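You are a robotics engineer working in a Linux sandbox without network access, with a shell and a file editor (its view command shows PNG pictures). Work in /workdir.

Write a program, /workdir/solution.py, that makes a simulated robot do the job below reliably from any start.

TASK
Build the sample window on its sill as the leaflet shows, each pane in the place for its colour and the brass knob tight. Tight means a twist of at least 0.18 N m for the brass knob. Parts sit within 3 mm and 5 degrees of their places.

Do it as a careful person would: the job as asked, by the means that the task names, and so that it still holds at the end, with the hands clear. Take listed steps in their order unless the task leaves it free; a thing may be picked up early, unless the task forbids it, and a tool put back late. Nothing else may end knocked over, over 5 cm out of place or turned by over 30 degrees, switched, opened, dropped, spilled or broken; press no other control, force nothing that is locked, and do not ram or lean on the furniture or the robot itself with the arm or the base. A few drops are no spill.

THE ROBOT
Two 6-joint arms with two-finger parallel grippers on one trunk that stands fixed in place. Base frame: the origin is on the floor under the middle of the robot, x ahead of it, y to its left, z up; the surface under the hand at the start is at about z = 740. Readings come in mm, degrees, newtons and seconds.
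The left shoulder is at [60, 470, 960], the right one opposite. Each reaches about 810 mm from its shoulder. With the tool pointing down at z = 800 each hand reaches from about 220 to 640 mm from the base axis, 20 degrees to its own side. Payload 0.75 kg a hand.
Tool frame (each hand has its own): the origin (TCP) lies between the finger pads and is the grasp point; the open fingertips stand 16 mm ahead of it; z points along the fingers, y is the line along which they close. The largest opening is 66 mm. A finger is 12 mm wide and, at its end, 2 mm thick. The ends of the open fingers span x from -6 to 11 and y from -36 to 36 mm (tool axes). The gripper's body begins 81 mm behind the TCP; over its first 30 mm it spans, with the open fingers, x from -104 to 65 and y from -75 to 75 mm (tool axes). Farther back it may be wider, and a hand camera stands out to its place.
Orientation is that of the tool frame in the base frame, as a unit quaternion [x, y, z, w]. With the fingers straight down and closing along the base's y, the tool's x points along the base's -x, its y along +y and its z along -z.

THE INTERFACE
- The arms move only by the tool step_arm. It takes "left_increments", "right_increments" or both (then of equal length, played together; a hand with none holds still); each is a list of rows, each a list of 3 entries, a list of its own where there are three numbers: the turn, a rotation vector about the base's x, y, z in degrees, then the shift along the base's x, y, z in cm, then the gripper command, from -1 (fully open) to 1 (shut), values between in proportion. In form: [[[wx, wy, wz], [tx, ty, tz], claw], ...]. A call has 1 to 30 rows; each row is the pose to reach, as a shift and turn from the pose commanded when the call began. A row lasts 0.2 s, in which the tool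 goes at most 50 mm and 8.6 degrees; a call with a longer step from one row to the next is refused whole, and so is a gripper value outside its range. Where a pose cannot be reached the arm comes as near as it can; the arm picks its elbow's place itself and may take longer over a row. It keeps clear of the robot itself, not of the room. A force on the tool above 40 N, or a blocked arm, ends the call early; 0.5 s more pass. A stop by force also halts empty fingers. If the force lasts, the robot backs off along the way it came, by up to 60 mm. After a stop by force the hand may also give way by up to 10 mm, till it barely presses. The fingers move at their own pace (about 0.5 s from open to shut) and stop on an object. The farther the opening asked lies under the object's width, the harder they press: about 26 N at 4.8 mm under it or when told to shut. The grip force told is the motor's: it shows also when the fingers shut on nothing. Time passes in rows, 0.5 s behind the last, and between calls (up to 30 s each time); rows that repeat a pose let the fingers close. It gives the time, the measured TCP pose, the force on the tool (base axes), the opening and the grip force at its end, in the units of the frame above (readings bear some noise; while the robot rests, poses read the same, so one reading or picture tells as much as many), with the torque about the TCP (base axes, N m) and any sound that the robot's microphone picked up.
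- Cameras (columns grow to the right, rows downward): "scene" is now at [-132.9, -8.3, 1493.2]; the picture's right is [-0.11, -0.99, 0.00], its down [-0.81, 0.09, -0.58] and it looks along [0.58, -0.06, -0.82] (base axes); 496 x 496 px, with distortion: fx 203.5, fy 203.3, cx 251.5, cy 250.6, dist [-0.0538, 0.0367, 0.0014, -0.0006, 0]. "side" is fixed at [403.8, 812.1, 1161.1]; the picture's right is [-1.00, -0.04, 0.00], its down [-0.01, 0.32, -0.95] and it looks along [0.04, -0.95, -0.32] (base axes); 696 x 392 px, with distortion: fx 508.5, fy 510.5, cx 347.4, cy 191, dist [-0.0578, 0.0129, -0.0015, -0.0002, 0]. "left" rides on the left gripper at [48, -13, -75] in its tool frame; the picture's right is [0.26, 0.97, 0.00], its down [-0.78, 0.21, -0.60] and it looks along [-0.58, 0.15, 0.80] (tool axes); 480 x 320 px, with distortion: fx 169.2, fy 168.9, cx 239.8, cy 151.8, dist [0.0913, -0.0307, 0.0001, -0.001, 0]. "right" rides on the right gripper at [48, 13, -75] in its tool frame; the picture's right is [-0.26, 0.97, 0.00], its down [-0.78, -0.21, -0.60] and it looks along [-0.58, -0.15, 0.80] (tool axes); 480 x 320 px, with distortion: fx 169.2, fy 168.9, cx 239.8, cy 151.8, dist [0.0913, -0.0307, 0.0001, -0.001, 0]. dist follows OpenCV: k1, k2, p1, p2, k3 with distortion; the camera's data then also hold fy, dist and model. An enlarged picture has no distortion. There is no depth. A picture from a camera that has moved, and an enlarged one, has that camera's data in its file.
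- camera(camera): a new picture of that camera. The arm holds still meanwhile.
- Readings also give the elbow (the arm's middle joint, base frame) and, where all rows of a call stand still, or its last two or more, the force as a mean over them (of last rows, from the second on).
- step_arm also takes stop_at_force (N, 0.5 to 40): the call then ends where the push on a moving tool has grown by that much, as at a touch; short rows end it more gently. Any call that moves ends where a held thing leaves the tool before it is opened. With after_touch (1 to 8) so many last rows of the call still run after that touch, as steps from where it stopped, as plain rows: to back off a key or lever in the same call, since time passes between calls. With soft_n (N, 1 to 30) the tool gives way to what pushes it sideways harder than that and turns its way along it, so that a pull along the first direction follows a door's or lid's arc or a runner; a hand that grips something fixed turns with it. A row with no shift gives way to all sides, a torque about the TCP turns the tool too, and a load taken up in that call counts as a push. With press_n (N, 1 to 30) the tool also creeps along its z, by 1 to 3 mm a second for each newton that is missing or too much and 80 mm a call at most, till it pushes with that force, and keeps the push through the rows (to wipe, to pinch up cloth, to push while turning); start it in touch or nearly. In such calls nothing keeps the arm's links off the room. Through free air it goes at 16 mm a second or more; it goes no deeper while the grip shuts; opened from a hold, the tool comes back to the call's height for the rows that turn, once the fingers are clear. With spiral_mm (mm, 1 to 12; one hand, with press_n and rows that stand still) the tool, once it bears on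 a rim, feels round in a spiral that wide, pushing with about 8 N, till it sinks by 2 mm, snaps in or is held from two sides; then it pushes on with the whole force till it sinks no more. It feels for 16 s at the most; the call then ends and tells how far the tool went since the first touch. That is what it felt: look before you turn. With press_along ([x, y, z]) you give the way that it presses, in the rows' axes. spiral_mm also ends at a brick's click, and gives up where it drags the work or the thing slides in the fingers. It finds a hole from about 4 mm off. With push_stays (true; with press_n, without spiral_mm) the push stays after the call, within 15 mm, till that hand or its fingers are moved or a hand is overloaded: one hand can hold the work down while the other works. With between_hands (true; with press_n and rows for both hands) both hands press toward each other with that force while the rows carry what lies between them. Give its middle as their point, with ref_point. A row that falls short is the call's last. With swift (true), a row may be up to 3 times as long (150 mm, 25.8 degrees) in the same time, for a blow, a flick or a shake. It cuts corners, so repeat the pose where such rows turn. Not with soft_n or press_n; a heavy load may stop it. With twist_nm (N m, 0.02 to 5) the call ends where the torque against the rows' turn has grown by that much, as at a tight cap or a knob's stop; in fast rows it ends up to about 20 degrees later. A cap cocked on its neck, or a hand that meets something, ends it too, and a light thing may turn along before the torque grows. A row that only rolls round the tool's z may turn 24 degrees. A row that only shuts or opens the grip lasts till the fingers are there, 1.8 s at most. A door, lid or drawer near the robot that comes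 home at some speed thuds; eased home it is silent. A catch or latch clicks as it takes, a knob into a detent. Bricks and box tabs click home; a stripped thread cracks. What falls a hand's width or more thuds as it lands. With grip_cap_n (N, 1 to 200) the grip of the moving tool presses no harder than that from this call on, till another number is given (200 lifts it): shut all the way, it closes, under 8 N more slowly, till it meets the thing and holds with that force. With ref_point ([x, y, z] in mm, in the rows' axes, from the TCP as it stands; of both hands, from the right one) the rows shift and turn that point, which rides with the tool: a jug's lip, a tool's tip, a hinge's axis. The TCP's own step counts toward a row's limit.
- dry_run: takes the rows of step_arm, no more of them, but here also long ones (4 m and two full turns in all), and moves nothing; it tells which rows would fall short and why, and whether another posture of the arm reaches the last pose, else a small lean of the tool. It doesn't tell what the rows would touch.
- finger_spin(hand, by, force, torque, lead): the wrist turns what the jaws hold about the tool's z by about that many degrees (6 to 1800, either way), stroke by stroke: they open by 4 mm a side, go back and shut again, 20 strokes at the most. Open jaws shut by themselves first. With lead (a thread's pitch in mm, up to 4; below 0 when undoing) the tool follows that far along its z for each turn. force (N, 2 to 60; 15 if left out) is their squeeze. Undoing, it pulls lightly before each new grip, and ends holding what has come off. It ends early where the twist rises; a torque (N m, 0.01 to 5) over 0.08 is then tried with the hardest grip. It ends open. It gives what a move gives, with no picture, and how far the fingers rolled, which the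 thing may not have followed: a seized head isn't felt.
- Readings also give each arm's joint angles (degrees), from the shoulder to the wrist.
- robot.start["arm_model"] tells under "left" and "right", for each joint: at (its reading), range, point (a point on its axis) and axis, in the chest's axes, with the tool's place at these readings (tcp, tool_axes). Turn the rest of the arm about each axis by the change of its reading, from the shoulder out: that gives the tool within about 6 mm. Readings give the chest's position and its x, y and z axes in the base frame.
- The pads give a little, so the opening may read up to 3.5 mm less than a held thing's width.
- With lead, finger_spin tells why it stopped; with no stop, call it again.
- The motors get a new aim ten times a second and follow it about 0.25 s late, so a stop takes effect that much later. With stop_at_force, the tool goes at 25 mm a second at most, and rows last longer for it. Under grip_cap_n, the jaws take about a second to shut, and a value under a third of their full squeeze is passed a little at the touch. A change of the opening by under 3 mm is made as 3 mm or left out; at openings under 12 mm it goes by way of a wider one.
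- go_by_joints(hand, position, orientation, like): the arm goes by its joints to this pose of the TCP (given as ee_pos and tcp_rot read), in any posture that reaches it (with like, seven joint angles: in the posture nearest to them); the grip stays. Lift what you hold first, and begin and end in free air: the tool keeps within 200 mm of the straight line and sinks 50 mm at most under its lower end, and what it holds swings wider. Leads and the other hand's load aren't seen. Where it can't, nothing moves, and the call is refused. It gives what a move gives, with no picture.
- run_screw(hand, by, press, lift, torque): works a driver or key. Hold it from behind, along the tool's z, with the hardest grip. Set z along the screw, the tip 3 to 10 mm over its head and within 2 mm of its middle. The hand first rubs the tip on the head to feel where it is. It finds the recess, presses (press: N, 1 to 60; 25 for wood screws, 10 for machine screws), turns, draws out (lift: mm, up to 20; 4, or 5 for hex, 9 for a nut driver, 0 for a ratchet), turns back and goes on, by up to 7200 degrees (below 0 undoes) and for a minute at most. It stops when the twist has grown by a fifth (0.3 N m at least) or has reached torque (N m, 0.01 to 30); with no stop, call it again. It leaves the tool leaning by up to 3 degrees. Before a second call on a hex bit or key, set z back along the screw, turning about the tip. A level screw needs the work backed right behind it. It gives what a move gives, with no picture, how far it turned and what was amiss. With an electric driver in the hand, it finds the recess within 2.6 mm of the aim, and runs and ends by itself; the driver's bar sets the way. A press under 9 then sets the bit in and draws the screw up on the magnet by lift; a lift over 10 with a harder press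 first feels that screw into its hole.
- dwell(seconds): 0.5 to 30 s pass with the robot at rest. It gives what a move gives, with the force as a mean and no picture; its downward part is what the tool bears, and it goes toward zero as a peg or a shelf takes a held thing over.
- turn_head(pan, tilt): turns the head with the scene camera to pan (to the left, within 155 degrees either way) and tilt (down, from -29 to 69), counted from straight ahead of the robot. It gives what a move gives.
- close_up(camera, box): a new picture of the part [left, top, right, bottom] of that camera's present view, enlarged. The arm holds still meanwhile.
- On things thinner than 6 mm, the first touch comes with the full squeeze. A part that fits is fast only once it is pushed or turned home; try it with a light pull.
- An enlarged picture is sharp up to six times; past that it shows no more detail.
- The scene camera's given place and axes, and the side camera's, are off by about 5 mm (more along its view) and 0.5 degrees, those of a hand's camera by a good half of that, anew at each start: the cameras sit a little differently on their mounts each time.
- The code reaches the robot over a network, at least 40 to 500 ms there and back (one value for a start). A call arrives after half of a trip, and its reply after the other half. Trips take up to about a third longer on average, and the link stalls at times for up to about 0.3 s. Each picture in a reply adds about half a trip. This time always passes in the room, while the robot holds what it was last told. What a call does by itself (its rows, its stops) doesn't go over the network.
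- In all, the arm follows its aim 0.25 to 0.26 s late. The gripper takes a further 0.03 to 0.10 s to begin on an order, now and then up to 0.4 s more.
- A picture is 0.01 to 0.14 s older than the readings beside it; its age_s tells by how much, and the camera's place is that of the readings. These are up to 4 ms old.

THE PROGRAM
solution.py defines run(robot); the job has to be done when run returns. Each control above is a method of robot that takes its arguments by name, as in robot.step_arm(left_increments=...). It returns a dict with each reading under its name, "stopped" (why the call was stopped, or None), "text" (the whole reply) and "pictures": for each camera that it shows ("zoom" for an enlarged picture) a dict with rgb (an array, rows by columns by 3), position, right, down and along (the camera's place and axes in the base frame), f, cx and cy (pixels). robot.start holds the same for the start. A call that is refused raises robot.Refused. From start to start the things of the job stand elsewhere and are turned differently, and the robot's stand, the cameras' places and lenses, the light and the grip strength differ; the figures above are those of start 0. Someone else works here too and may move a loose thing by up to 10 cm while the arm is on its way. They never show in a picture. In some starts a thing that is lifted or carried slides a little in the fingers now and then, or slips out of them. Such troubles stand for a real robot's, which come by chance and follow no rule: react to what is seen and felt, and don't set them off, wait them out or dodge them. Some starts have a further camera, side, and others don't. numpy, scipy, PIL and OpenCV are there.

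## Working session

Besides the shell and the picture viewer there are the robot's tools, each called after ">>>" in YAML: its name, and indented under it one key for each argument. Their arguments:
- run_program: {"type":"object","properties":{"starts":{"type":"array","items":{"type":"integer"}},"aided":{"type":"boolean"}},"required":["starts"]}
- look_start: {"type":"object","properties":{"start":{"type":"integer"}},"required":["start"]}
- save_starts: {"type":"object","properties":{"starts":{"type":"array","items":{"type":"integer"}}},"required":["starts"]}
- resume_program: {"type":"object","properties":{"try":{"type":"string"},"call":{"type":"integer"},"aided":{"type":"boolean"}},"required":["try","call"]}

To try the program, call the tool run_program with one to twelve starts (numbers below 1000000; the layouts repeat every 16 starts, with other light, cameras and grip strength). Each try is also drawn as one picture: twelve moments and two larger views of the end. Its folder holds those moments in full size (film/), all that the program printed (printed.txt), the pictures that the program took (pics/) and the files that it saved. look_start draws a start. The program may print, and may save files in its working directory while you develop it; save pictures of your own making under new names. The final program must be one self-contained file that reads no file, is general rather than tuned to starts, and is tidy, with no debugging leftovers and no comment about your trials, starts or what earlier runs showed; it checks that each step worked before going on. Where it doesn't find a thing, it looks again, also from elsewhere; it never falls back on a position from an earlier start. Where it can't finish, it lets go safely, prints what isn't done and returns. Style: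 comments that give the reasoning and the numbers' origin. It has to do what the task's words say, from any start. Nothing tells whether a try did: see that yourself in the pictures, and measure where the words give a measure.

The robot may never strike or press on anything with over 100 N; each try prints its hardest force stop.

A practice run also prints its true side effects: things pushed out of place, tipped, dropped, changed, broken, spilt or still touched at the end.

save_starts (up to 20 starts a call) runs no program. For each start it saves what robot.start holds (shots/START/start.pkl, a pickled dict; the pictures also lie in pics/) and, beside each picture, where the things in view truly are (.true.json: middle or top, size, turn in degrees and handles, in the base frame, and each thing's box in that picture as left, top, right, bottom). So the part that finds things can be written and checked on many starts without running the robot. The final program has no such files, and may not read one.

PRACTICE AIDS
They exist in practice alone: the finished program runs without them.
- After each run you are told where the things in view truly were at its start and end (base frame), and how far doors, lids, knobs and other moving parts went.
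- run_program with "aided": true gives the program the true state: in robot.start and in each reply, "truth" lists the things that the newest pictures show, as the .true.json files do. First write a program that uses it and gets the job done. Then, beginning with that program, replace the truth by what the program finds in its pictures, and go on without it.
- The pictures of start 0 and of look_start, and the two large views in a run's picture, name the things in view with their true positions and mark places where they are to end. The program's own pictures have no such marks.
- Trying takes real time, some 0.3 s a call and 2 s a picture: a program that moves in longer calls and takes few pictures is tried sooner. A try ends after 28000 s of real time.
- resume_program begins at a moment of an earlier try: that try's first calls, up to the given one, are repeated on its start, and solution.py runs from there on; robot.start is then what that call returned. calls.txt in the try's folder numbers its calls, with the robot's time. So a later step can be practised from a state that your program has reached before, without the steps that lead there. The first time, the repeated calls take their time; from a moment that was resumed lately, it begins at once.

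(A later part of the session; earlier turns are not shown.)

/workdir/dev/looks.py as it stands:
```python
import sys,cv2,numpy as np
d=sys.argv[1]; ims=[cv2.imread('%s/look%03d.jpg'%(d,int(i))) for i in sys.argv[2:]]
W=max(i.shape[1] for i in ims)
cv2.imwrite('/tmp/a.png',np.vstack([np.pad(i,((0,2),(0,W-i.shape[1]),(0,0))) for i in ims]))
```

```bash
cd /workdir; for d in runs/029* runs/030* runs/031*; do echo "== $d: $(grep -E '^UNDONE|GAVE UP' $d/printed.txt | tr '\n' ' '| cut -c1-200)"; grep SETBACK $d/printed.txt | uniq -c | cut -c1-120; done
```

```text
== runs/029_start44: 
      1 SETBACK the blue slipped out of the right hand
== runs/029_start45: 
== runs/029_start46: 
== runs/029_start47: 
== runs/029_start48: 
      1 SETBACK the second bar is not where it was
== runs/029_start49: 
== runs/029_start50: 
      1 SETBACK the bronze cannot be seated as it is held
== runs/029_start51: 
      1 SETBACK the rail is not where it was
== runs/029_start56: 
      1 SETBACK the left arm has no free way
      1 SETBACK the second bar is not where it was
      2 SETBACK the rail has not gone home
== runs/029_start57: 
== runs/029_start58: 
      1 SETBACK the knob slipped out of the right hand
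      1 SETBACK the knob does not go in
== runs/029_start59: 
      1 SETBACK the left arm cannot reach there
      1 SETBACK the left hand does not get to its place
      1 SETBACK the second bar is not where it was
== runs/030_start60: GAVE UP the blue is out of reach UNDONE ['the blue is not in its place', 'the bronze is not in its place', 'the frosted is not in its place', 'the knob is not in its place', 'the rail is not in its pl
      8 SETBACK the blue is out of reach
== runs/030_start61: UNDONE ['the blue is not in its place', 'the bronze is not in its place', 'the frosted is not in its place', 'the green is not in its place'] 
      1 SETBACK the rail is not where it was
== runs/030_start62: UNDONE ['the blue is not in its place', 'the bronze is not in its place', 'the frosted is not in its place', 'the green is not in its place'] 
      1 SETBACK the rail is not where it was
== runs/030_start63: UNDONE ['the blue is not in its place', 'the bronze is not in its place', 'the frosted is not in its place', 'the green is not in its place'] 
== runs/031_start64: UNDONE ['the knob is not in its place'] 
      1 SETBACK the left arm has no free way
      1 SETBACK the knob is not surely tight
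== runs/031_start65: GAVE UP the right arm has no free way UNDONE ['the knob is not tight'] 
      1 SETBACK the right arm cannot reach there
      7 SETBACK the right arm has no free way
== runs/031_start72: UNDONE [] 
      7 SETBACK the knob is not surely tight
== runs/031_start76: UNDONE [] 
```

```bash
cd /workdir; for s in 66 67 68 69; do echo "=========== $s"; grep -E 'INJECT|SETBACK|^==|GAVE' runs/034_start$s/printed.txt | cut -c1-220; done
```

```text
=========== 66
== 00 (call 0, 0 s)
== 01 (call 46, 100 s)
== 02 (call 46, 100 s)
== 03 (call 46, 100 s)
== 04 (call 46, 100 s)
== 05 (call 46, 100 s)
== 06 (call 46, 100 s)
== 07 (call 46, 100 s)
INJECT drop mullion at [476.36 343.81 766.79] [([477.0, 344.0, 846.0], -97.0, 0)]
SETBACK the mullion slipped out of the left hand
== 08 (call 140, 258 s)
== 09 (call 202, 325 s)
== 10 (call 294, 446 s)
== 11 (call 358, 538 s)
== 12 (call 444, 686 s)
INJECT drop first bar at [246.02 104.76 747.89] [([251.0, 102.0, 748.0], 88.0, 0), ([247.0, -49.0, 748.0], 95.0, 0)]
SETBACK the first bar slipped out of the left hand
== 13 (call 532, 856 s)
SETBACK the first bar is not where it was
SETBACK the first bar is not between the fingers
SETBACK the first bar is not between the fingers
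SETBACK the first bar is not where it was
SETBACK the first bar is not where it was
SETBACK the first bar is not where it was
SETBACK the first bar is not where it was
SETBACK the first bar is not where it was
GAVE UP the first bar is not where it was
== end (call 652, 1173 s)
=========== 67
== 00 (call 0, 0 s)
== 01 (call 46, 100 s)
== 02 (call 46, 100 s)
== 03 (call 46, 100 s)
== 04 (call 46, 100 s)
== 05 (call 46, 100 s)
== 06 (call 46, 100 s)
== 07 (call 46, 100 s)
== 08 (call 137, 255 s)
INJECT drop far stile at [647.27 280.3  767.48] [([643.0, 289.0, 839.0], -60.0, 0), ([521.0, 219.0, 837.0], 120.0, 0)]
== 09 (call 199, 332 s)
== 10 (call 279, 443 s)
== 11 (call 338, 526 s)
== 12 (call 403, 624 s)
INJECT drop first bar at [ 296.24 -152.31  791.1 ] [([326.0, -92.0, 750.0], 97.0, 90), ([365.0, -93.0, 748.0], -94.0, 0)]
SETBACK the first bar slipped out of the right hand
SETBACK the first bar is not where it was
== 13 (call 567, 908 s)
SETBACK the first bar is not between the fingers
SETBACK the first bar is not between the fingers
SETBACK the first bar is not between the fingers
SETBACK the first bar does not go in
SETBACK the first bar sticks in its guides
SETBACK the first bar or the sill is not where it should be
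SETBACK the first bar does not go in
SETBACK the first bar or the sill is not where it should be
GAVE UP the first bar or the sill is not where it should be
== end (call 1283, 1835 s)
=========== 68
== 00 (call 0, 0 s)
== 01 (call 46, 113 s)
== 02 (call 46, 113 s)
== 03 (call 46, 113 s)
== 04 (call 46, 113 s)
INJECT drop knob at [541.52  23.06 778.7 ] [([587.0, 9.0, 756.0], 59.0, 134)]
SETBACK the knob slipped out of the left hand
== 05 (call 77, 198 s)
== 06 (call 77, 198 s)
== 07 (call 77, 198 s)
== 08 (call 139, 310 s)
== 09 (call 206, 413 s)
== 10 (call 289, 572 s)
INJECT drop bronze at [ 346.94 -286.53  779.96] [([343.0, -285.0, 781.0], -89.0, 5)]
SETBACK the bronze slipped out of the right hand
== 11 (call 374, 761 s)
== 12 (call 459, 928 s)
== 13 (call 523, 1047 s)
== 14 (call 586, 1170 s)
INJECT drop green at [ 396.34 -284.82  780.38] [([390.0, -285.0, 781.0], -89.0, 3)]
SETBACK the green slipped out of the right hand
== 15 (call 676, 1337 s)
== 16 (call 759, 1501 s)
INJECT drop rail at [303.62  29.16 795.82] [([317.0, 48.0, 749.0], -92.0, 0)]
SETBACK the rail slipped out of the left hand
== 17 (call 852, 1696 s)
SETBACK the knob is out of reach
SETBACK the knob is out of reach
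SETBACK the knob is out of reach
SETBACK the knob is not where it was
SETBACK the knob is out of reach
SETBACK the knob is out of reach
SETBACK the knob is not where it was
SETBACK the knob is not where it was
GAVE UP the knob is not where it was
== end (call 908, 1932 s)
=========== 69
== 00 (call 0, 0 s)
== 01 (call 46, 106 s)
== 02 (call 46, 106 s)
== 03 (call 46, 106 s)
== 04 (call 46, 106 s)
== 05 (call 46, 106 s)
== 06 (call 46, 106 s)
== 07 (call 46, 106 s)
== 08 (call 131, 272 s)
INJECT drop near stile at [497.26 222.77 807.86] [([632.0, 177.0, 837.0], -108.0, 0), ([437.0, 188.0, 753.0], 30.0, 90)]
SETBACK the near stile slipped out of the left hand
== 09 (call 223, 426 s)
SETBACK the near stile sticks in its guides
SETBACK the near stile does not go in
SETBACK the near stile does not go in
SETBACK the near stile does not go in
SETBACK the near stile does not go in
SETBACK the near stile does not go in
SETBACK the near stile does not go in
SETBACK the near stile does not go in
GAVE UP the near stile does not go in
== end (call 1255, 1702 s)
```

```bash
cd /workdir; awk '/INJECT drop first bar/{f=1} f{print; n++} n>75{exit}' runs/034_start66/printed.txt | grep -v '^$' | cut -c1-220
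```

```text
INJECT drop first bar at [246.02 104.76 747.89] [([251.0, 102.0, 748.0], 88.0, 0), ([247.0, -49.0, 748.0], 95.0, 0)]
SETBACK the first bar slipped out of the left hand
  look 198 (#468) 0.1s s s s blue 57 0.57, bronze 26 0.70, far stile 89 0.88, frosted 29 0.67, green 56 0.44, knob 42 0.64, mullion 47 0.76, near stile 51 0.82, pane block 343 0.53, post block 68 0.93, rail 181 0.91, sec
   search sill 3.8 0.3
  look 199 (#468) 0.2s s s s blue 57 0.57, bronze 26 0.66, far stile 89 0.84, frosted 29 0.75, green 56 0.44, knob 42 0.64, mullion 45 0.82, near stile 50 0.82, pane block 343 0.53, post block 68 0.93, rail 181 0.91, sec
  look 200 (#468) 0.1s s s s blue 57 0.57, bronze 26 0.70, far stile 89 0.87, frosted 29 0.71, green 56 0.44, knob 42 0.64, mullion 47 0.76, near stile 51 0.82, pane block 343 0.53, post block 68 0.93, rail 181 0.91, sec
   search pane block 4.9 0.33
  look 201 (#468) 0.2s s s s blue 57 0.58, bronze 26 0.70, far stile 89 0.87, frosted 29 0.81, green 56 0.54, knob 43 0.64, mullion 47 0.76, near stile 51 0.82, pane block 317 0.54, post block 68 0.93, rail 181 0.91, sec
  look 202 (#468) 0.1s s s s blue 57 0.57, bronze 26 0.70, far stile 89 0.87, frosted 29 0.81, green 56 0.44, knob 43 0.64, mullion 47 0.76, near stile 51 0.82, pane block 343 0.53, post block 68 0.93, rail 181 0.91, sec
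   search post block 6.9 0.31
  look 203 (#468) 0.1s s s s blue 57 0.57, bronze 26 0.70, far stile 89 0.87, frosted 29 0.81, green 56 0.44, knob 43 0.64, mullion 47 0.76, near stile 51 0.82, pane block 343 0.53, post block 67 0.95, rail 181 0.91, sec
  look 204 (#468) 0.1s s s s blue 57 0.57, bronze 26 0.70, far stile 89 0.88, frosted 28 0.87, green 56 0.44, knob 43 0.65, mullion 47 0.76, near stile 51 0.82, pane block 343 0.53, post block 68 0.93, rail 181 0.91, sec
   search rail 4.9 0.34
  look 205 (#468) 0.2s s s s blue 57 0.57, bronze 26 0.70, far stile 89 0.88, frosted 28 0.87, green 56 0.44, knob 43 0.65, mullion 47 0.76, near stile 51 0.82, pane block 343 0.53, post block 68 0.93, rail 181 0.91, sec
  look 206 (#468) 0.1s s s s blue 57 0.57, bronze 26 0.69, far stile 89 0.88, frosted 28 0.88, green 56 0.44, knob 43 0.65, mullion 47 0.76, near stile 51 0.82, pane block 343 0.53, post block 68 0.93, rail 182 0.91, sec
   search second bar 3.8 0.3
  look 207 (#468) 0.2s s s s blue 57 0.57, bronze 26 0.69, far stile 89 0.88, frosted 28 0.88, green 56 0.44, knob 43 0.65, mullion 47 0.76, near stile 51 0.82, pane block 343 0.53, post block 68 0.93, rail 182 0.91, sec
  look 208 (#468) 0.1s s s s blue 57 0.57, bronze 26 0.70, far stile 89 0.88, frosted 28 0.88, green 56 0.44, knob 43 0.65, mullion 47 0.76, near stile 51 0.82, pane block 343 0.53, post block 68 0.93, rail 182 0.91, sec
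   search knob 5.3 0.3
  look 209 (#468) 0.1s s s s blue 57 0.57, bronze 26 0.70, far stile 89 0.88, frosted 28 0.88, green 56 0.44, knob 43 0.63, mullion 47 0.76, near stile 51 0.82, pane block 343 0.53, post block 68 0.93, rail 182 0.91, sec
   reconsider first bar 
   search first bar 3.3 0.29
   search first bar 3.0 0.41
  look 210 (#468) 0.4s s s s l r blue 66 0.63, bronze 26 0.70, far stile 92 0.88, first bar 128 0.42, frosted 37 0.72, green 67 0.50, knob 45 0.63, left 29 0.89, mullion 96 0.77, near stile 62 0.82, pane block 437 0.59, 
   reconsider first bar -0.4(128 0.42)
  look 211 (#468) 0.3s s s s l r blue 66 0.63, bronze 26 0.70, far stile 92 0.88, first bar 130 0.42, frosted 38 0.74, green 67 0.50, knob 45 0.66, left 29 0.89, mullion 97 0.78, near stile 62 0.84, pane block 439 0.60, 
second bar L w20 at(0,8) tilt 10 az 94 camup seat cost 2.6
  look 212 (#474) 0.2s s l l left 96 0.94, near stile 6 0.72, pane block 31 0.70, rail 70 0.84, second bar 252 0.91, sill 39 0.56
   search second bar 4.1 0.26
  look 213 (#474) 0.2s s l l left 96 0.94, near stile 6 0.73, pane block 31 0.71, rail 74 0.80, second bar 254 0.91, sill 40 0.55
  look 214 (#480) 0.1s s l l left 114 0.95, near stile 3 0.65, pane block 24 0.70, rail 59 0.86, second bar 300 0.88, sill 32 0.68
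   search second bar 3.4 0.25
  look 215 (#480) 0.2s s l l left 114 0.95, near stile 3 0.66, pane block 24 0.71, rail 59 0.86, second bar 301 0.85, sill 32 0.68
   width 19.0 32.9 off [-0.11  0.46  0.44  0.15 -0.1  -0.11]
  look 216 (#487) 0.2s s l l left 266 0.88, near stile 11 0.70, pane block 18 0.73, rail 131 0.84, second bar 214 0.88, sill 57 0.54
  look 217 (#487) 0.2s s l l left 264 0.89, near stile 11 0.70, pane block 18 0.73, rail 131 0.84, second bar 213 0.89, sill 57 0.54
  look 218 (#487) 0.3s s l l left 268 0.88, near stile 11 0.70, pane block 18 0.73, rail 131 0.84, second bar 217 0.88, sill 57 0.52
  look 219 (#487) 0.3s s l l left 254 0.71, near stile 11 0.76, pane block 18 0.73, rail 130 0.85, second bar 184 0.65, sill 57 0.55
  look 220 (#487) 0.3s s l l left 264 0.52, near stile 11 0.76, pane block 18 0.73, rail 130 0.85, second bar 192 0.40, sill 57 0.56
   reconsider second bar 3.8(214 0.88) 3.7(213 0.89) 3.6(217 0.88) 1.6(184 0.65) -0.4(192 0.40)
  look 221 (#487) 0.2s s l l left 266 0.88, near stile 11 0.70, pane block 18 0.73, rail 131 0.84, second bar 214 0.88, sill 57 0.54
  look 222 (#493) 0.5s s s l l bronze 70 0.52, far stile 231 0.89, first bar 58 0.32, frosted 133 0.52, left 367 0.74, mullion 199 0.78, near stile 73 0.84, post block 16 0.95, rail 357 0.84, second bar 318 0.72, sill 98
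  look 223 (#493) 0.6s s s l l bronze 70 0.52, far stile 231 0.89, first bar 58 0.31, frosted 133 0.52, left 403 0.75, mullion 198 0.78, near stile 73 0.84, post block 17 0.95, rail 358 0.84, second bar 353 0.73, sill 98
  look 224 (#493) 0.7s s s l l bronze 70 0.52, far stile 231 0.89, first bar 58 0.31, frosted 133 0.52, left 372 0.73, mullion 199 0.78, near stile 73 0.84, post block 17 0.95, rail 357 0.84, second bar 321 0.71, sill 98
  look 225 (#493) 0.7s s s l l bronze 70 0.52, far stile 207 0.89, first bar 59 0.33, frosted 133 0.52, left 484 0.46, mullion 201 0.78, near stile 73 0.84, post block 21 0.84, rail 359 0.84, second bar 412 0.41, sill 96
  look 226 (#493) 0.5s s s l l bronze 70 0.52, far stile 213 0.88, first bar 58 0.30, frosted 133 0.52, left 480 0.39, mullion 168 0.80, near stile 73 0.84, post block 21 0.84, rail 359 0.84, second bar 404 0.31, sill 93
   reconsider second bar 3.8(318 0.72) 3.5(353 0.73) 3.4(321 0.71) 0.8(412 0.41) -0.4(404 0.31)
  look 227 (#493) 0.5s s s l l bronze 70 0.52, far stile 231 0.89, first bar 58 0.32, frosted 133 0.52, left 367 0.74, mullion 199 0.78, near stile 73 0.84, post block 16 0.95, rail 357 0.84, second bar 318 0.72, sill 98
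      seen 0.72 [  0.36 -18.98  41.44   0.37 -18.26  42.76] tilt [-2.3  -0.68 -0.39] hand [-0.5  -0.28 -0.44 -1.92  0.92 -0.62] [-9.5, 8.0, -7.1]
   q [ -36.47   37.85   54.09  -12.91   83.15 -127.27] fall 4.5
     swoop [2.49 0.97 7.19 2.49 0.73 6.89]
  look 228 (#500) 0.2s s s l l bronze 70 0.51, far stile 238 0.86, first bar 64 0.25, frosted 84 0.49, left 357 0.77, mullion 134 0.81, near stile 73 0.85, post block 22 0.95, rail 354 0.82, second bar 309 0.76, sill 837
      seen 0.74 [1.93 0.94 6.63 1.93 0.23 6.34] tilt [-0.06  0.15  0.37] hand [-0.32 -0.29 -0.47 -1.9   0.87 -0.42] [3.1, -2.4, 5.2]
     swoop [-1.15 -0.26  3.99 -1.15 -0.34  3.97]
  look 229 (#506) 0.2s s s l l bronze 70 0.51, far stile 232 0.85, first bar 65 0.28, frosted 84 0.52, left 357 0.80, mullion 158 0.79, near stile 73 0.85, post block 22 0.95, rail 351 0.83, second bar 307 0.79, sill 855
      seen 0.74 [-1.11 -0.09  4.03 -1.11 -0.34  3.77] tilt [0.21 0.13 0.13] hand [-0.27 -0.27 -0.41 -1.66  0.76 -0.3 ] [-0.8, 0.5, 3.2]
     swoop [-0.34 -0.64  0.19 -0.34 -0.44 -0.  ]
     swoop [-0.08  1.08  2.16 -0.08  1.3   2.03]
     swoop [ 0.38 -0.21  2.64  0.38 -0.13  2.77]
  look 230 (#517) 0.3s s s l l bronze 70 0.51, far stile 230 0.87, first bar 67 0.23, frosted 84 0.53, left 320 0.78, mullion 158 0.81, near stile 73 0.85, post block 23 0.96, rail 349 0.82, second bar 276 0.76, sill 853
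      seen 0.75 [-0.13 -0.04 -8.46 -0.13 -0.36 -8.18] tilt [ 0.08 -0.14  0.17] hand [-0.38 -0.32 -0.53 -1.68  0.8  -0.18] [3.0, -3.1, 5.1]
  look 231 (#522) 0.3s s s l l bronze 70 0.51, far stile 229 0.87, first bar 69 0.32, frosted 84 0.54, left 299 0.81, mullion 162 0.78, near stile 73 0.85, post block 23 0.95, rail 341 0.81, second bar 253 0.80, sill 856
      seen 0.75 [ -0.12   0.16 -14.42  -0.12  -0.35 -13.77] tilt [-0.03 -0.34  0.26] hand [-0.5  -0.39 -0.53 -1.67  1.02 -0.19] [-5.8, 5.6, -5.1]
  look 232 (#527) 0.3s s s l l bronze 70 0.51, far stile 265 0.72, first bar 65 0.25, left 246 0.82, mullion 158 0.79, near stile 73 0.85, post block 20 0.95, rail 289 0.85, second bar 200 0.81, sill 851 0.73
      seen 0.73 [  1.23   1.02 -78.92   1.23   0.6  -79.74] tilt [0.03 0.42 0.22] hand [-0.49 -0.21 -0.31 -1.44  0.76 -0.03] [-8.0, 6.4, -3.2]
   let go at [3.58 2.76]
  look 233 (#532) 0.2s s l l bronze 32 0.50, far stile 144 0.80, first bar 32 0.31, left 86 0.81, mullion 114 0.78, post block 12 0.96, rail 196 0.69, second bar 198 0.86, sill 686 0.78
   left [-0.94 -0.31  0.8  -0.06  0.13 -0.16]
== 13 (call 532, 856 s)
first bar L w20 at(34,-6) tilt 12 az 136 cam pass cost 5.5
   search first bar 4.9 0.32
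   search first bar 4.3 0.32
  look 234 (#537) 0.2s s l l first bar 252 0.18, knob 46 0.65, left 77 0.95, post block 23 0.88, rail 114 0.93, sill 22 0.24
  look 235 (#537) 0.2s s l l first bar 279 0.48, knob 46 0.59, left 77 0.95, post block 23 0.87, rail 114 0.92, sill 22 0.33
  look 236 (#537) 0.4s s l l first bar 279 0.48, knob 45 0.55, left 77 0.95, post block 23 0.88, rail 114 0.92, sill 23 0.35
   reconsider first bar -1.8(252 0.18) 1.2(279 0.48) 1.3(279 0.48)
```

```bash
cd /workdir; python3 dev/looks.py runs/034_start66 210 235 236; cp /tmp/a.png /tmp/b.png; for s in 67 69 68; do echo ==== $s; awk '/INJECT drop (first bar|near stile|knob)/{f=1} f{print; n++} n>60{exit}' runs/034_start$s/printed.txt | grep -v '^$' | grep -v '^  look.* s s s [a-z][a-z]' | cut -c1-200 | head -40; done
```

```text
==== 67
INJECT drop first bar at [ 296.24 -152.31  791.1 ] [([326.0, -92.0, 750.0], 97.0, 90), ([365.0, -93.0, 748.0], -94.0, 0)]
SETBACK the first bar slipped out of the right hand
   search sill 3.7 0.3
   search pane block 5.3 0.29
   search post block 6.7 0.28
   search rail 4.5 0.34
   search second bar 4.0 0.31
   search knob 4.9 0.29
   reconsider first bar 
   search first bar 4.3 0.27
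   search first bar 4.4 0.28
  look 195 (#432) 0.4s s s s l r blue 38 0.62, bronze 42 0.56, far stile 115 0.67, first bar 75 0.41, frosted 25 0.60, green 38 0.61, knob 43 0.72, left 34 0.78, mullion 58 0.75, near stile 146 0.72, 
  look 196 (#432) 0.4s s s s l r blue 38 0.62, bronze 42 0.56, far stile 115 0.67, first bar 88 0.41, frosted 25 0.60, green 38 0.61, knob 43 0.72, left 34 0.78, mullion 58 0.75, near stile 146 0.72, 
   reconsider first bar 0.8(75 0.41) 0.5(88 0.41)
  look 197 (#432) 0.2s s s s l r blue 38 0.62, bronze 42 0.56, far stile 114 0.68, first bar 92 0.44, frosted 25 0.57, green 38 0.60, knob 43 0.72, left 33 0.78, mullion 58 0.75, near stile 147 0.75, 
first bar L w20 at(-17,-6) tilt 52 az -109 camup pass cost 9.8
   search first bar 3.0 0.34
   search first bar 3.4 0.33
  look 198 (#438) 0.4s s l l far stile 4 0.77, first bar 358 0.17, knob 20 0.70, left 44 0.71, mullion 14 0.89, near stile 18 0.81, pane block 3 0.96, rail 166 0.85, second bar 144 0.81, sill 165 0.70
  look 199 (#438) 0.4s s l l far stile 4 0.77, first bar 355 0.50, knob 20 0.70, left 43 0.62, mullion 14 0.89, near stile 18 0.81, pane block 3 0.96, rail 167 0.85, second bar 162 0.81, sill 165 0.70
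  look 200 (#438) 0.6s s l l far stile 4 0.77, first bar 344 0.42, knob 20 0.70, left 44 0.63, mullion 14 0.89, near stile 18 0.81, pane block 3 0.96, rail 166 0.85, second bar 163 0.82, sill 165 0.70
   reconsider first bar -1.3(358 0.17) 1.3(355 0.50) 1.4(344 0.42)
  look 201 (#438) 0.3s s l l far stile 4 0.77, first bar 327 0.43, knob 20 0.70, left 44 0.63, mullion 14 0.89, near stile 18 0.81, pane block 3 0.96, rail 167 0.85, second bar 163 0.82, sill 165 0.70
   search first bar 3.4 0.25
  look 202 (#438) 0.4s s l l far stile 4 0.77, first bar 327 0.43, knob 20 0.70, left 44 0.63, mullion 14 0.89, near stile 18 0.81, pane block 3 0.96, rail 166 0.85, second bar 163 0.82, sill 165 0.70
SETBACK the first bar is not where it was
   search sill 3.2 0.3
   search pane block 5.4 0.29
   search post block 6.7 0.28
   search rail 4.6 0.34
   search second bar 3.3 0.31
   search knob 4.9 0.29
   search first bar 4.4 0.25
   MOVED first bar 0.5647040662301838 [-0.22  1.7  -1.43 -0.06  0.98  1.27]
second bar L w20 at(-17,8) tilt 35 az -94 camdn seat cost 8.3
==== 69
INJECT drop near stile at [497.26 222.77 807.86] [([632.0, 177.0, 837.0], -108.0, 0), ([437.0, 188.0, 753.0], 30.0, 90)]
SETBACK the near stile slipped out of the left hand
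   search sill 5.7 0.31
   search pane block 3.1 0.32
   search post block 5.4 0.29
   search rail 4.3 0.34
   search first bar 4.3 0.32
   search second bar 4.4 0.32
   search knob 5.3 0.3
  look 83 (#161) 0.7s l r s blue 11 0.96, bronze 16 0.69, far stile 177 0.64, first bar 88 0.79, frosted 11 0.95, green 12 0.88, knob 3 0.31, left 21 0.91, mullion 91 0.74, near stile 138 0.12, pane b
   reconsider near stile -1.7(138 0.12)
   search near stile 3.0 0.33
   search near stile 4.3 0.33
  look 84 (#161) 0.4s s s s l r blue 48 0.72, bronze 58 0.83, far stile 181 0.82, first bar 105 0.91, frosted 50 0.92, green 52 0.77, knob 28 0.63, left 21 0.92, mullion 150 0.79, near stile 170 0.63,
  look 85 (#161) 0.6s s s s l r blue 48 0.72, bronze 58 0.83, far stile 181 0.82, first bar 105 0.91, frosted 50 0.92, green 52 0.76, knob 28 0.64, left 21 0.92, mullion 150 0.78, near stile 146 0.66,
  look 86 (#161) 0.4s s s s l r blue 48 0.72, bronze 58 0.83, far stile 181 0.82, first bar 105 0.91, frosted 50 0.92, green 52 0.77, knob 28 0.63, left 21 0.92, mullion 150 0.79, near stile 168 0.62,
  look 87 (#161) 0.4s s s s l r blue 48 0.72, bronze 58 0.83, far stile 181 0.82, first bar 105 0.91, frosted 50 0.92, green 52 0.77, knob 28 0.63, left 21 0.92, mullion 150 0.79, near stile 136 0.63,
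  look 88 (#161) 0.4s s s s l r blue 48 0.72, bronze 58 0.83, far stile 181 0.82, first bar 105 0.91, frosted 50 0.92, green 52 0.77, knob 28 0.63, left 21 0.92, mullion 150 0.79, near stile 150 0.29,
  look 89 (#161) 0.6s s s s l r blue 48 0.72, bronze 58 0.83, far stile 181 0.82, first bar 105 0.91, frosted 50 0.92, green 52 0.75, knob 28 0.64, left 21 0.92, mullion 150 0.78, near stile 171 0.30,
  look 90 (#161) 0.3s s s s l r blue 48 0.72, bronze 58 0.84, far stile 181 0.83, first bar 105 0.91, frosted 50 0.92, green 52 0.75, knob 28 0.64, left 20 0.92, mullion 151 0.76, near stile 177 0.29,
  look 91 (#161) 0.6s s s s l r blue 48 0.72, bronze 58 0.83, far stile 181 0.82, first bar 105 0.91, frosted 50 0.92, green 52 0.75, knob 28 0.64, left 21 0.92, mullion 150 0.78, near stile 154 0.30,
   reconsider near stile 2.4(170 0.63) 2.4(146 0.66) 2.3(168 0.62) 2.1(136 0.63) -0.5(150 0.29) -0.2(171 0.30) -0.4(177 0.29) -0.2(154 0.30)
  look 92 (#161) 0.3s s s s l r blue 48 0.72, bronze 58 0.84, far stile 181 0.83, first bar 105 0.91, frosted 50 0.92, green 52 0.75, knob 28 0.64, left 20 0.92, mullion 151 0.76, near stile 170 0.70,
far stile L w26 at(0,85) tilt 30 az -19 camdn seat cost 1.2
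  look 93 (#166) 0.2s s l l far stile 240 0.67, left 99 0.89, near stile 3 0.51, post block 507 0.81, sill 51 0.92
  look 94 (#166) 0.2s s l l far stile 192 0.66, left 100 0.88, near stile 3 0.51, post block 458 0.82, sill 51 0.92
  look 95 (#172) 0.1s s l l far stile 198 0.64, left 110 0.90, near stile 3 0.60, post block 452 0.81, sill 51 0.93
  look 96 (#172) 0.2s s l l far stile 198 0.64, left 108 0.89, near stile 3 0.61, post block 449 0.81, sill 51 0.93
   width 25.2 32.5 off [ 0.25 -0.51 -0.43  0.09  0.03 -0.11]
  look 97 (#178) 0.1s s l l far stile 216 0.72, left 244 0.74, post block 260 0.93, sill 33 0.91
  look 98 (#178) 0.3s s l l far stile 225 0.75, left 253 0.76, post block 254 0.93, sill 33 0.91
  look 99 (#178) 0.5s s l l far stile 251 0.62, left 279 0.64, post block 250 0.93, sill 33 0.91
  look 100 (#178) 0.2s s l l far stile 212 0.39, left 242 0.44, post block 250 0.93, sill 33 0.91
  look 101 (#178) 0.2s s l l far stile 215 0.37, left 252 0.42, post block 250 0.93, sill 33 0.91
   reconsider far stile 3.6(216 0.72) 3.4(225 0.75) 2.4(251 0.62) -0.9(212 0.39) -1.0(215 0.37)
  look 102 (#178) 0.1s s l l far stile 216 0.72, left 244 0.74, post block 260 0.93, sill 33 0.91
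  look 103 (#183) 0.6s s s l l far stile 245 0.91, first bar 108 0.58, knob 42 0.69, left 259 0.91, mullion 312 0.74, near stile 88 0.49, post block 105 0.79, rail 319 0.89, sill 954 0.77
  look 104 (#183) 0.6s s s l l far stile 251 0.88, first bar 108 0.58, knob 42 0.69, left 265 0.88, mullion 312 0.74, near stile 88 0.50, post block 105 0.79, rail 319 0.89, sill 955 0.77
  look 105 (#183) 0.7s s s l l far stile 239 0.91, first bar 108 0.58, knob 42 0.69, left 253 0.90, mullion 312 0.74, near stile 89 0.49, post block 105 0.79, rail 319 0.89, sill 954 0.77
  look 106 (#183) 0.6s s s l l far stile 222 0.62, first bar 108 0.58, knob 42 0.69, left 235 0.64, mullion 313 0.74, near stile 88 0.50, post block 107 0.81, rail 319 0.89, sill 922 0.77
==== 68
INJECT drop knob at [541.52  23.06 778.7 ] [([587.0, 9.0, 756.0], 59.0, 134)]
SETBACK the knob slipped out of the left hand
   search sill 6.4 0.34
   search pane block 3.8 0.31
   search post block 3.9 0.27
   search rail 5.2 0.34
   search second bar 4.3 0.23
   search first bar 4.1 0.3
   reconsider knob 
   search knob 3.9 0.3
   search knob 3.8 0.3
   search knob 4.0 0.27
   search knob 4.0 0.28
   search knob 4.1 0.28
   search knob 4.0 0.27
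   search knob 4.3 0.3
   search knob 4.3 0.3
   search knob 3.9 0.35
   search knob 4.1 0.33
   search knob 4.2 0.32
   search knob 4.2 0.31
   search knob 3.2 0.27
   search knob 4.3 0.26
   search knob 4.0 0.28
   search knob 3.8 0.29
   search knob 4.2 0.29
   search knob 4.0 0.29
   search knob 3.7 0.29
   search knob 4.0 0.27
   search knob 3.8 0.3
   search knob 4.2 0.32
   search knob 4.0 0.32
   search knob 4.0 0.31
   search knob 3.9 0.28
   search knob 3.9 0.27
  look 46 (#77) 0.2s s s s l r blue 83 0.64, bronze 65 0.61, far stile 40 0.89, first bar 59 0.85, frosted 77 0.75, green 59 0.55, knob 35 0.43, left 12 0.90, mullion 80 0.78, near stile 74 0.83, pane
  look 47 (#77) 0.2s s s s l r blue 83 0.64, bronze 65 0.61, far stile 40 0.89, first bar 59 0.85, frosted 77 0.75, green 59 0.55, knob 53 0.38, left 12 0.90, mullion 80 0.78, near stile 74 0.83, pane
  look 48 (#77) 0.2s s s s l r blue 83 0.64, bronze 65 0.61, far stile 40 0.89, first bar 59 0.85, frosted 77 0.75, green 59 0.55, knob 52 0.49, left 12 0.90, mullion 80 0.78, near stile 74 0.83, pane
  look 49 (#77) 0.2s s s s l r blue 83 0.64, bronze 65 0.61, far stile 40 0.89, first bar 59 0.85, frosted 77 0.75, green 59 0.55, knob 39 0.54, left 12 0.90, mullion 80 0.78, near stile 74 0.83, pane
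  look 50 (#77) 0.2s s s s l r blue 83 0.64, bronze 65 0.61, far stile 40 0.89, first bar 59 0.85, frosted 77 0.75, green 59 0.55, knob 38 0.48, left 12 0.90, mullion 80 0.78, near stile 74 0.83, pane
```

View /tmp/b.png

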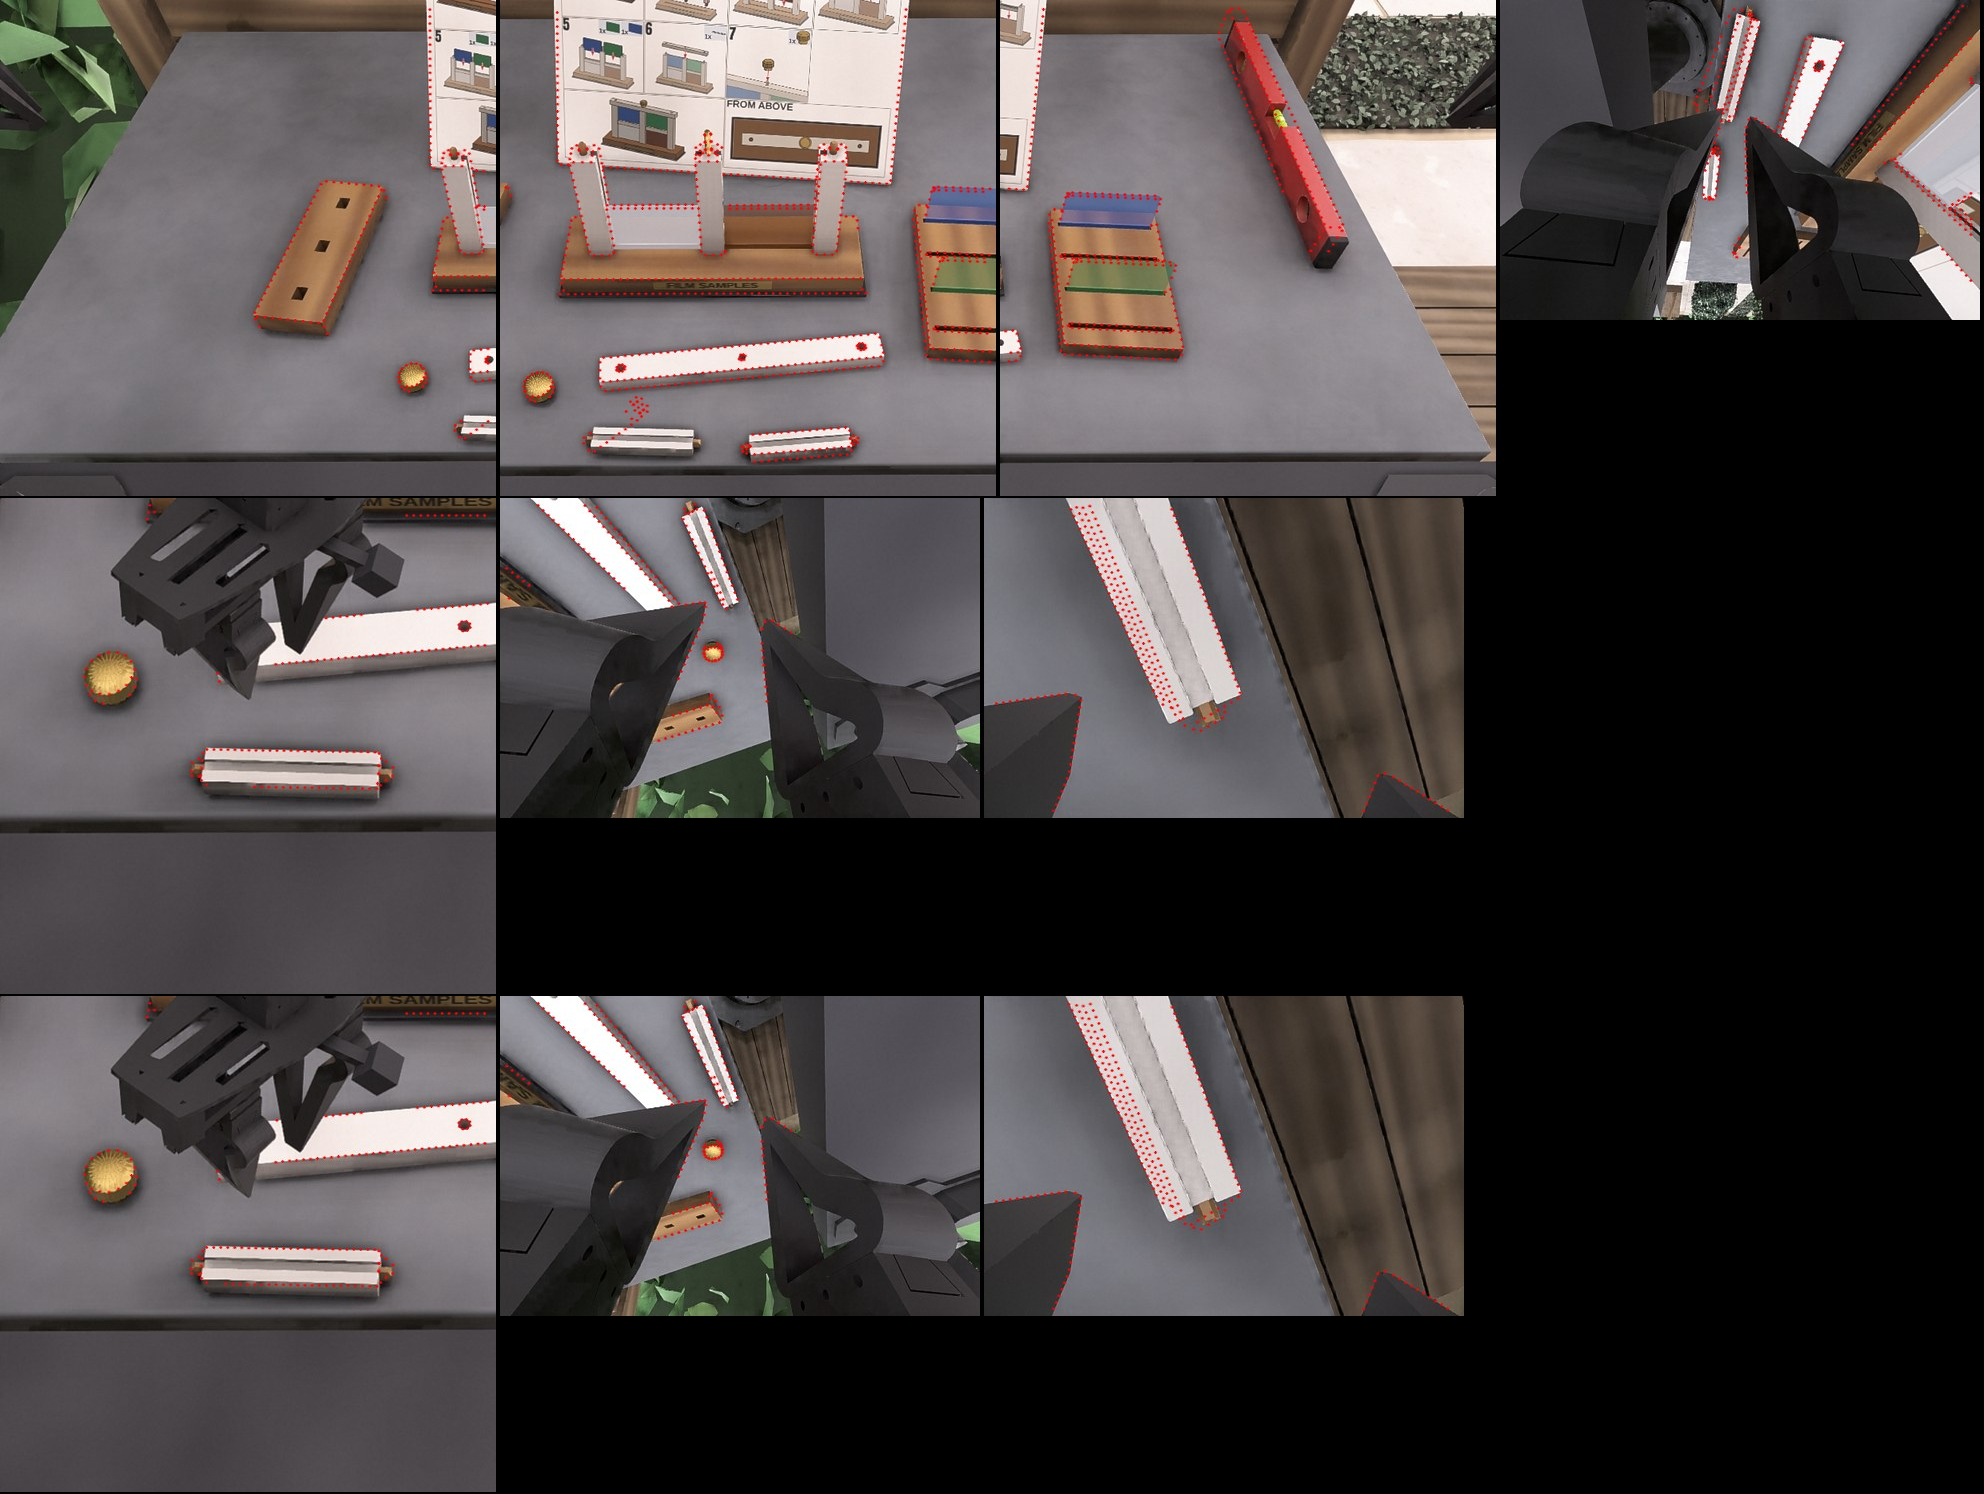

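```bash
cd /workdir; awk '/^== 09/{f=1} f{print; n++} n>48{exit}' runs/034_start69/printed.txt | grep -v '^$' | sed -E 's/(far stile|first bar|second bar|knob|mullion|pane block|post block|rail|sill|blue|bronze|green|frosted) [0-9]+ [0-9.]+,? ?//g' | cut -c1-200
```

```text
== 09 (call 223, 426 s)
near stile L w26 at(0,85) tilt 20 az 32 cam pass cost 2.6
   search near stile 3.5 0.26
   search near stile 3.8 0.26
  look 116 (#228) 0.4s s l l left 69 0.86, near stile 207 0.35, 
  look 117 (#228) 0.4s s l l left 69 0.86, near stile 135 0.59, 
  look 118 (#228) 0.6s s l l left 69 0.86, near stile 267 0.53, 
  look 119 (#228) 0.5s s l l left 69 0.86, near stile 214 0.53, 
  look 120 (#228) 0.5s s l l left 69 0.86, near stile 448 0.43, 
   reconsider near stile 1.1(207 0.35) -0.3(135 0.59) -0.1(267 0.53) -0.3(214 0.53) -0.4(448 0.43)
  look 121 (#228) 0.4s s l l left 69 0.86, near stile 207 0.35, 
   search near stile 4.4 0.25
  look 122 (#228) 0.3s s l l left 69 0.86, near stile 214 0.55, 
   MOVED near stile 0.3486016463438781 [ 0.57  0.38 -0.5  -0.28  0.59  0.03]
  look 123 (#233) 0.2s s l l left 108 0.62, near stile 140 0.67, 
   search near stile 3.6 0.23
  look 124 (#233) 0.3s s l l left 109 0.62, near stile 169 0.68, 
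   width 22.9 32.6 off [-1.24  0.84 -1.69 -0.05 -0.38 -0.29]
  look 125 (#240) 0.2s s l l left 178 0.78, near stile 144 0.75, 
  look 126 (#240) 0.2s s l l left 188 0.76, near stile 155 0.73, 
  look 127 (#240) 0.3s s l l left 188 0.76, near stile 153 0.73, 
  look 128 (#240) 0.5s s l l left 192 0.77, near stile 155 0.74, 
  look 129 (#240) 0.3s s l l left 274 0.42, near stile 209 0.35, 
   reconsider near stile 2.2(144 0.75) 1.9(155 0.73) 2.0(153 0.73) 1.7(155 0.74) -0.9(209 0.35)
  look 130 (#240) 0.2s s l l left 178 0.78, near stile 144 0.75, 
  look 131 (#245) 0.3s s l l left 308 0.50, near stile 303 0.49, 
  look 132 (#245) 0.4s s l l left 302 0.45, near stile 298 0.45, 
  look 133 (#245) 0.4s s l l left 295 0.39, near stile 290 0.38, 
  look 134 (#245) 0.4s s l l left 314 0.25, near stile 305 0.24, 
  look 135 (#245) 0.6s s l l left 291 0.26, near stile 287 0.26, 
   reconsider near stile 2.0(303 0.49) 1.6(298 0.45) -0.0(290 0.38) -1.3(305 0.24) -1.8(287 0.26)
  look 136 (#245) 0.3s s l l left 308 0.50, near stile 303 0.49, 
  look 137 (#245) 0.4s s l l left 308 0.48, near stile 304 0.47, 
  look 138 (#250) 0.5s s r r left 379 0.39, near stile 379 0.39, right 45 0.91, 
  look 139 (#250) 0.7s s r r left 372 0.40, near stile 372 0.40, right 44 0.91, 
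  look 140 (#255) 0.3s s r r left 332 0.39, near stile 332 0.39, right 61 0.91, 
  look 141 (#255) 0.4s s r r left 317 0.45, near stile 317 0.45, right 61 0.90, 
   width 22.9 33.2 off [-1.45  0.79 -0.22 -0.11 -0.26 -0.07]
  look 142 (#265) 0.5s s r r near stile 322 0.50, right 364 0.55, 
  look 143 (#265) 0.4s s r r near stile 335 0.50, right 377 0.55, 
  look 144 (#265) 0.4s s r r near stile 336 0.34, right 393 0.41, 
  look 145 (#265) 0.4s s r r near stile 316 0.31, right 374 0.39, 
  look 146 (#265) 0.5s s r r near stile 332 0.28, right 410 0.37, 
   reconsider near stile 3.0(322 0.50) 2.9(335 0.50) -0.4(336 0.34) -0.5(316 0.31) -1.0(332 0.28)
  look 147 (#265) 0.5s s r r near stile 321 0.50, right 363 0.55, 
  look 148 (#265) 0.5s s r r near stile 319 0.50, right 361 0.55, 
near stile R w23 at(0,134) tilt 32 az 76 camdn seat cost 0.2
  look 149 (#270) 0.6s s s r r near stile 347 0.53, right 361 0.55, 
  look 150 (#270) 0.7s s s r r near stile 350 0.54, right 364 0.55, 
```

```bash
cd /workdir; python3 dev/looks.py runs/034_start69 116 124 131 149
```

```text
(no output)
```

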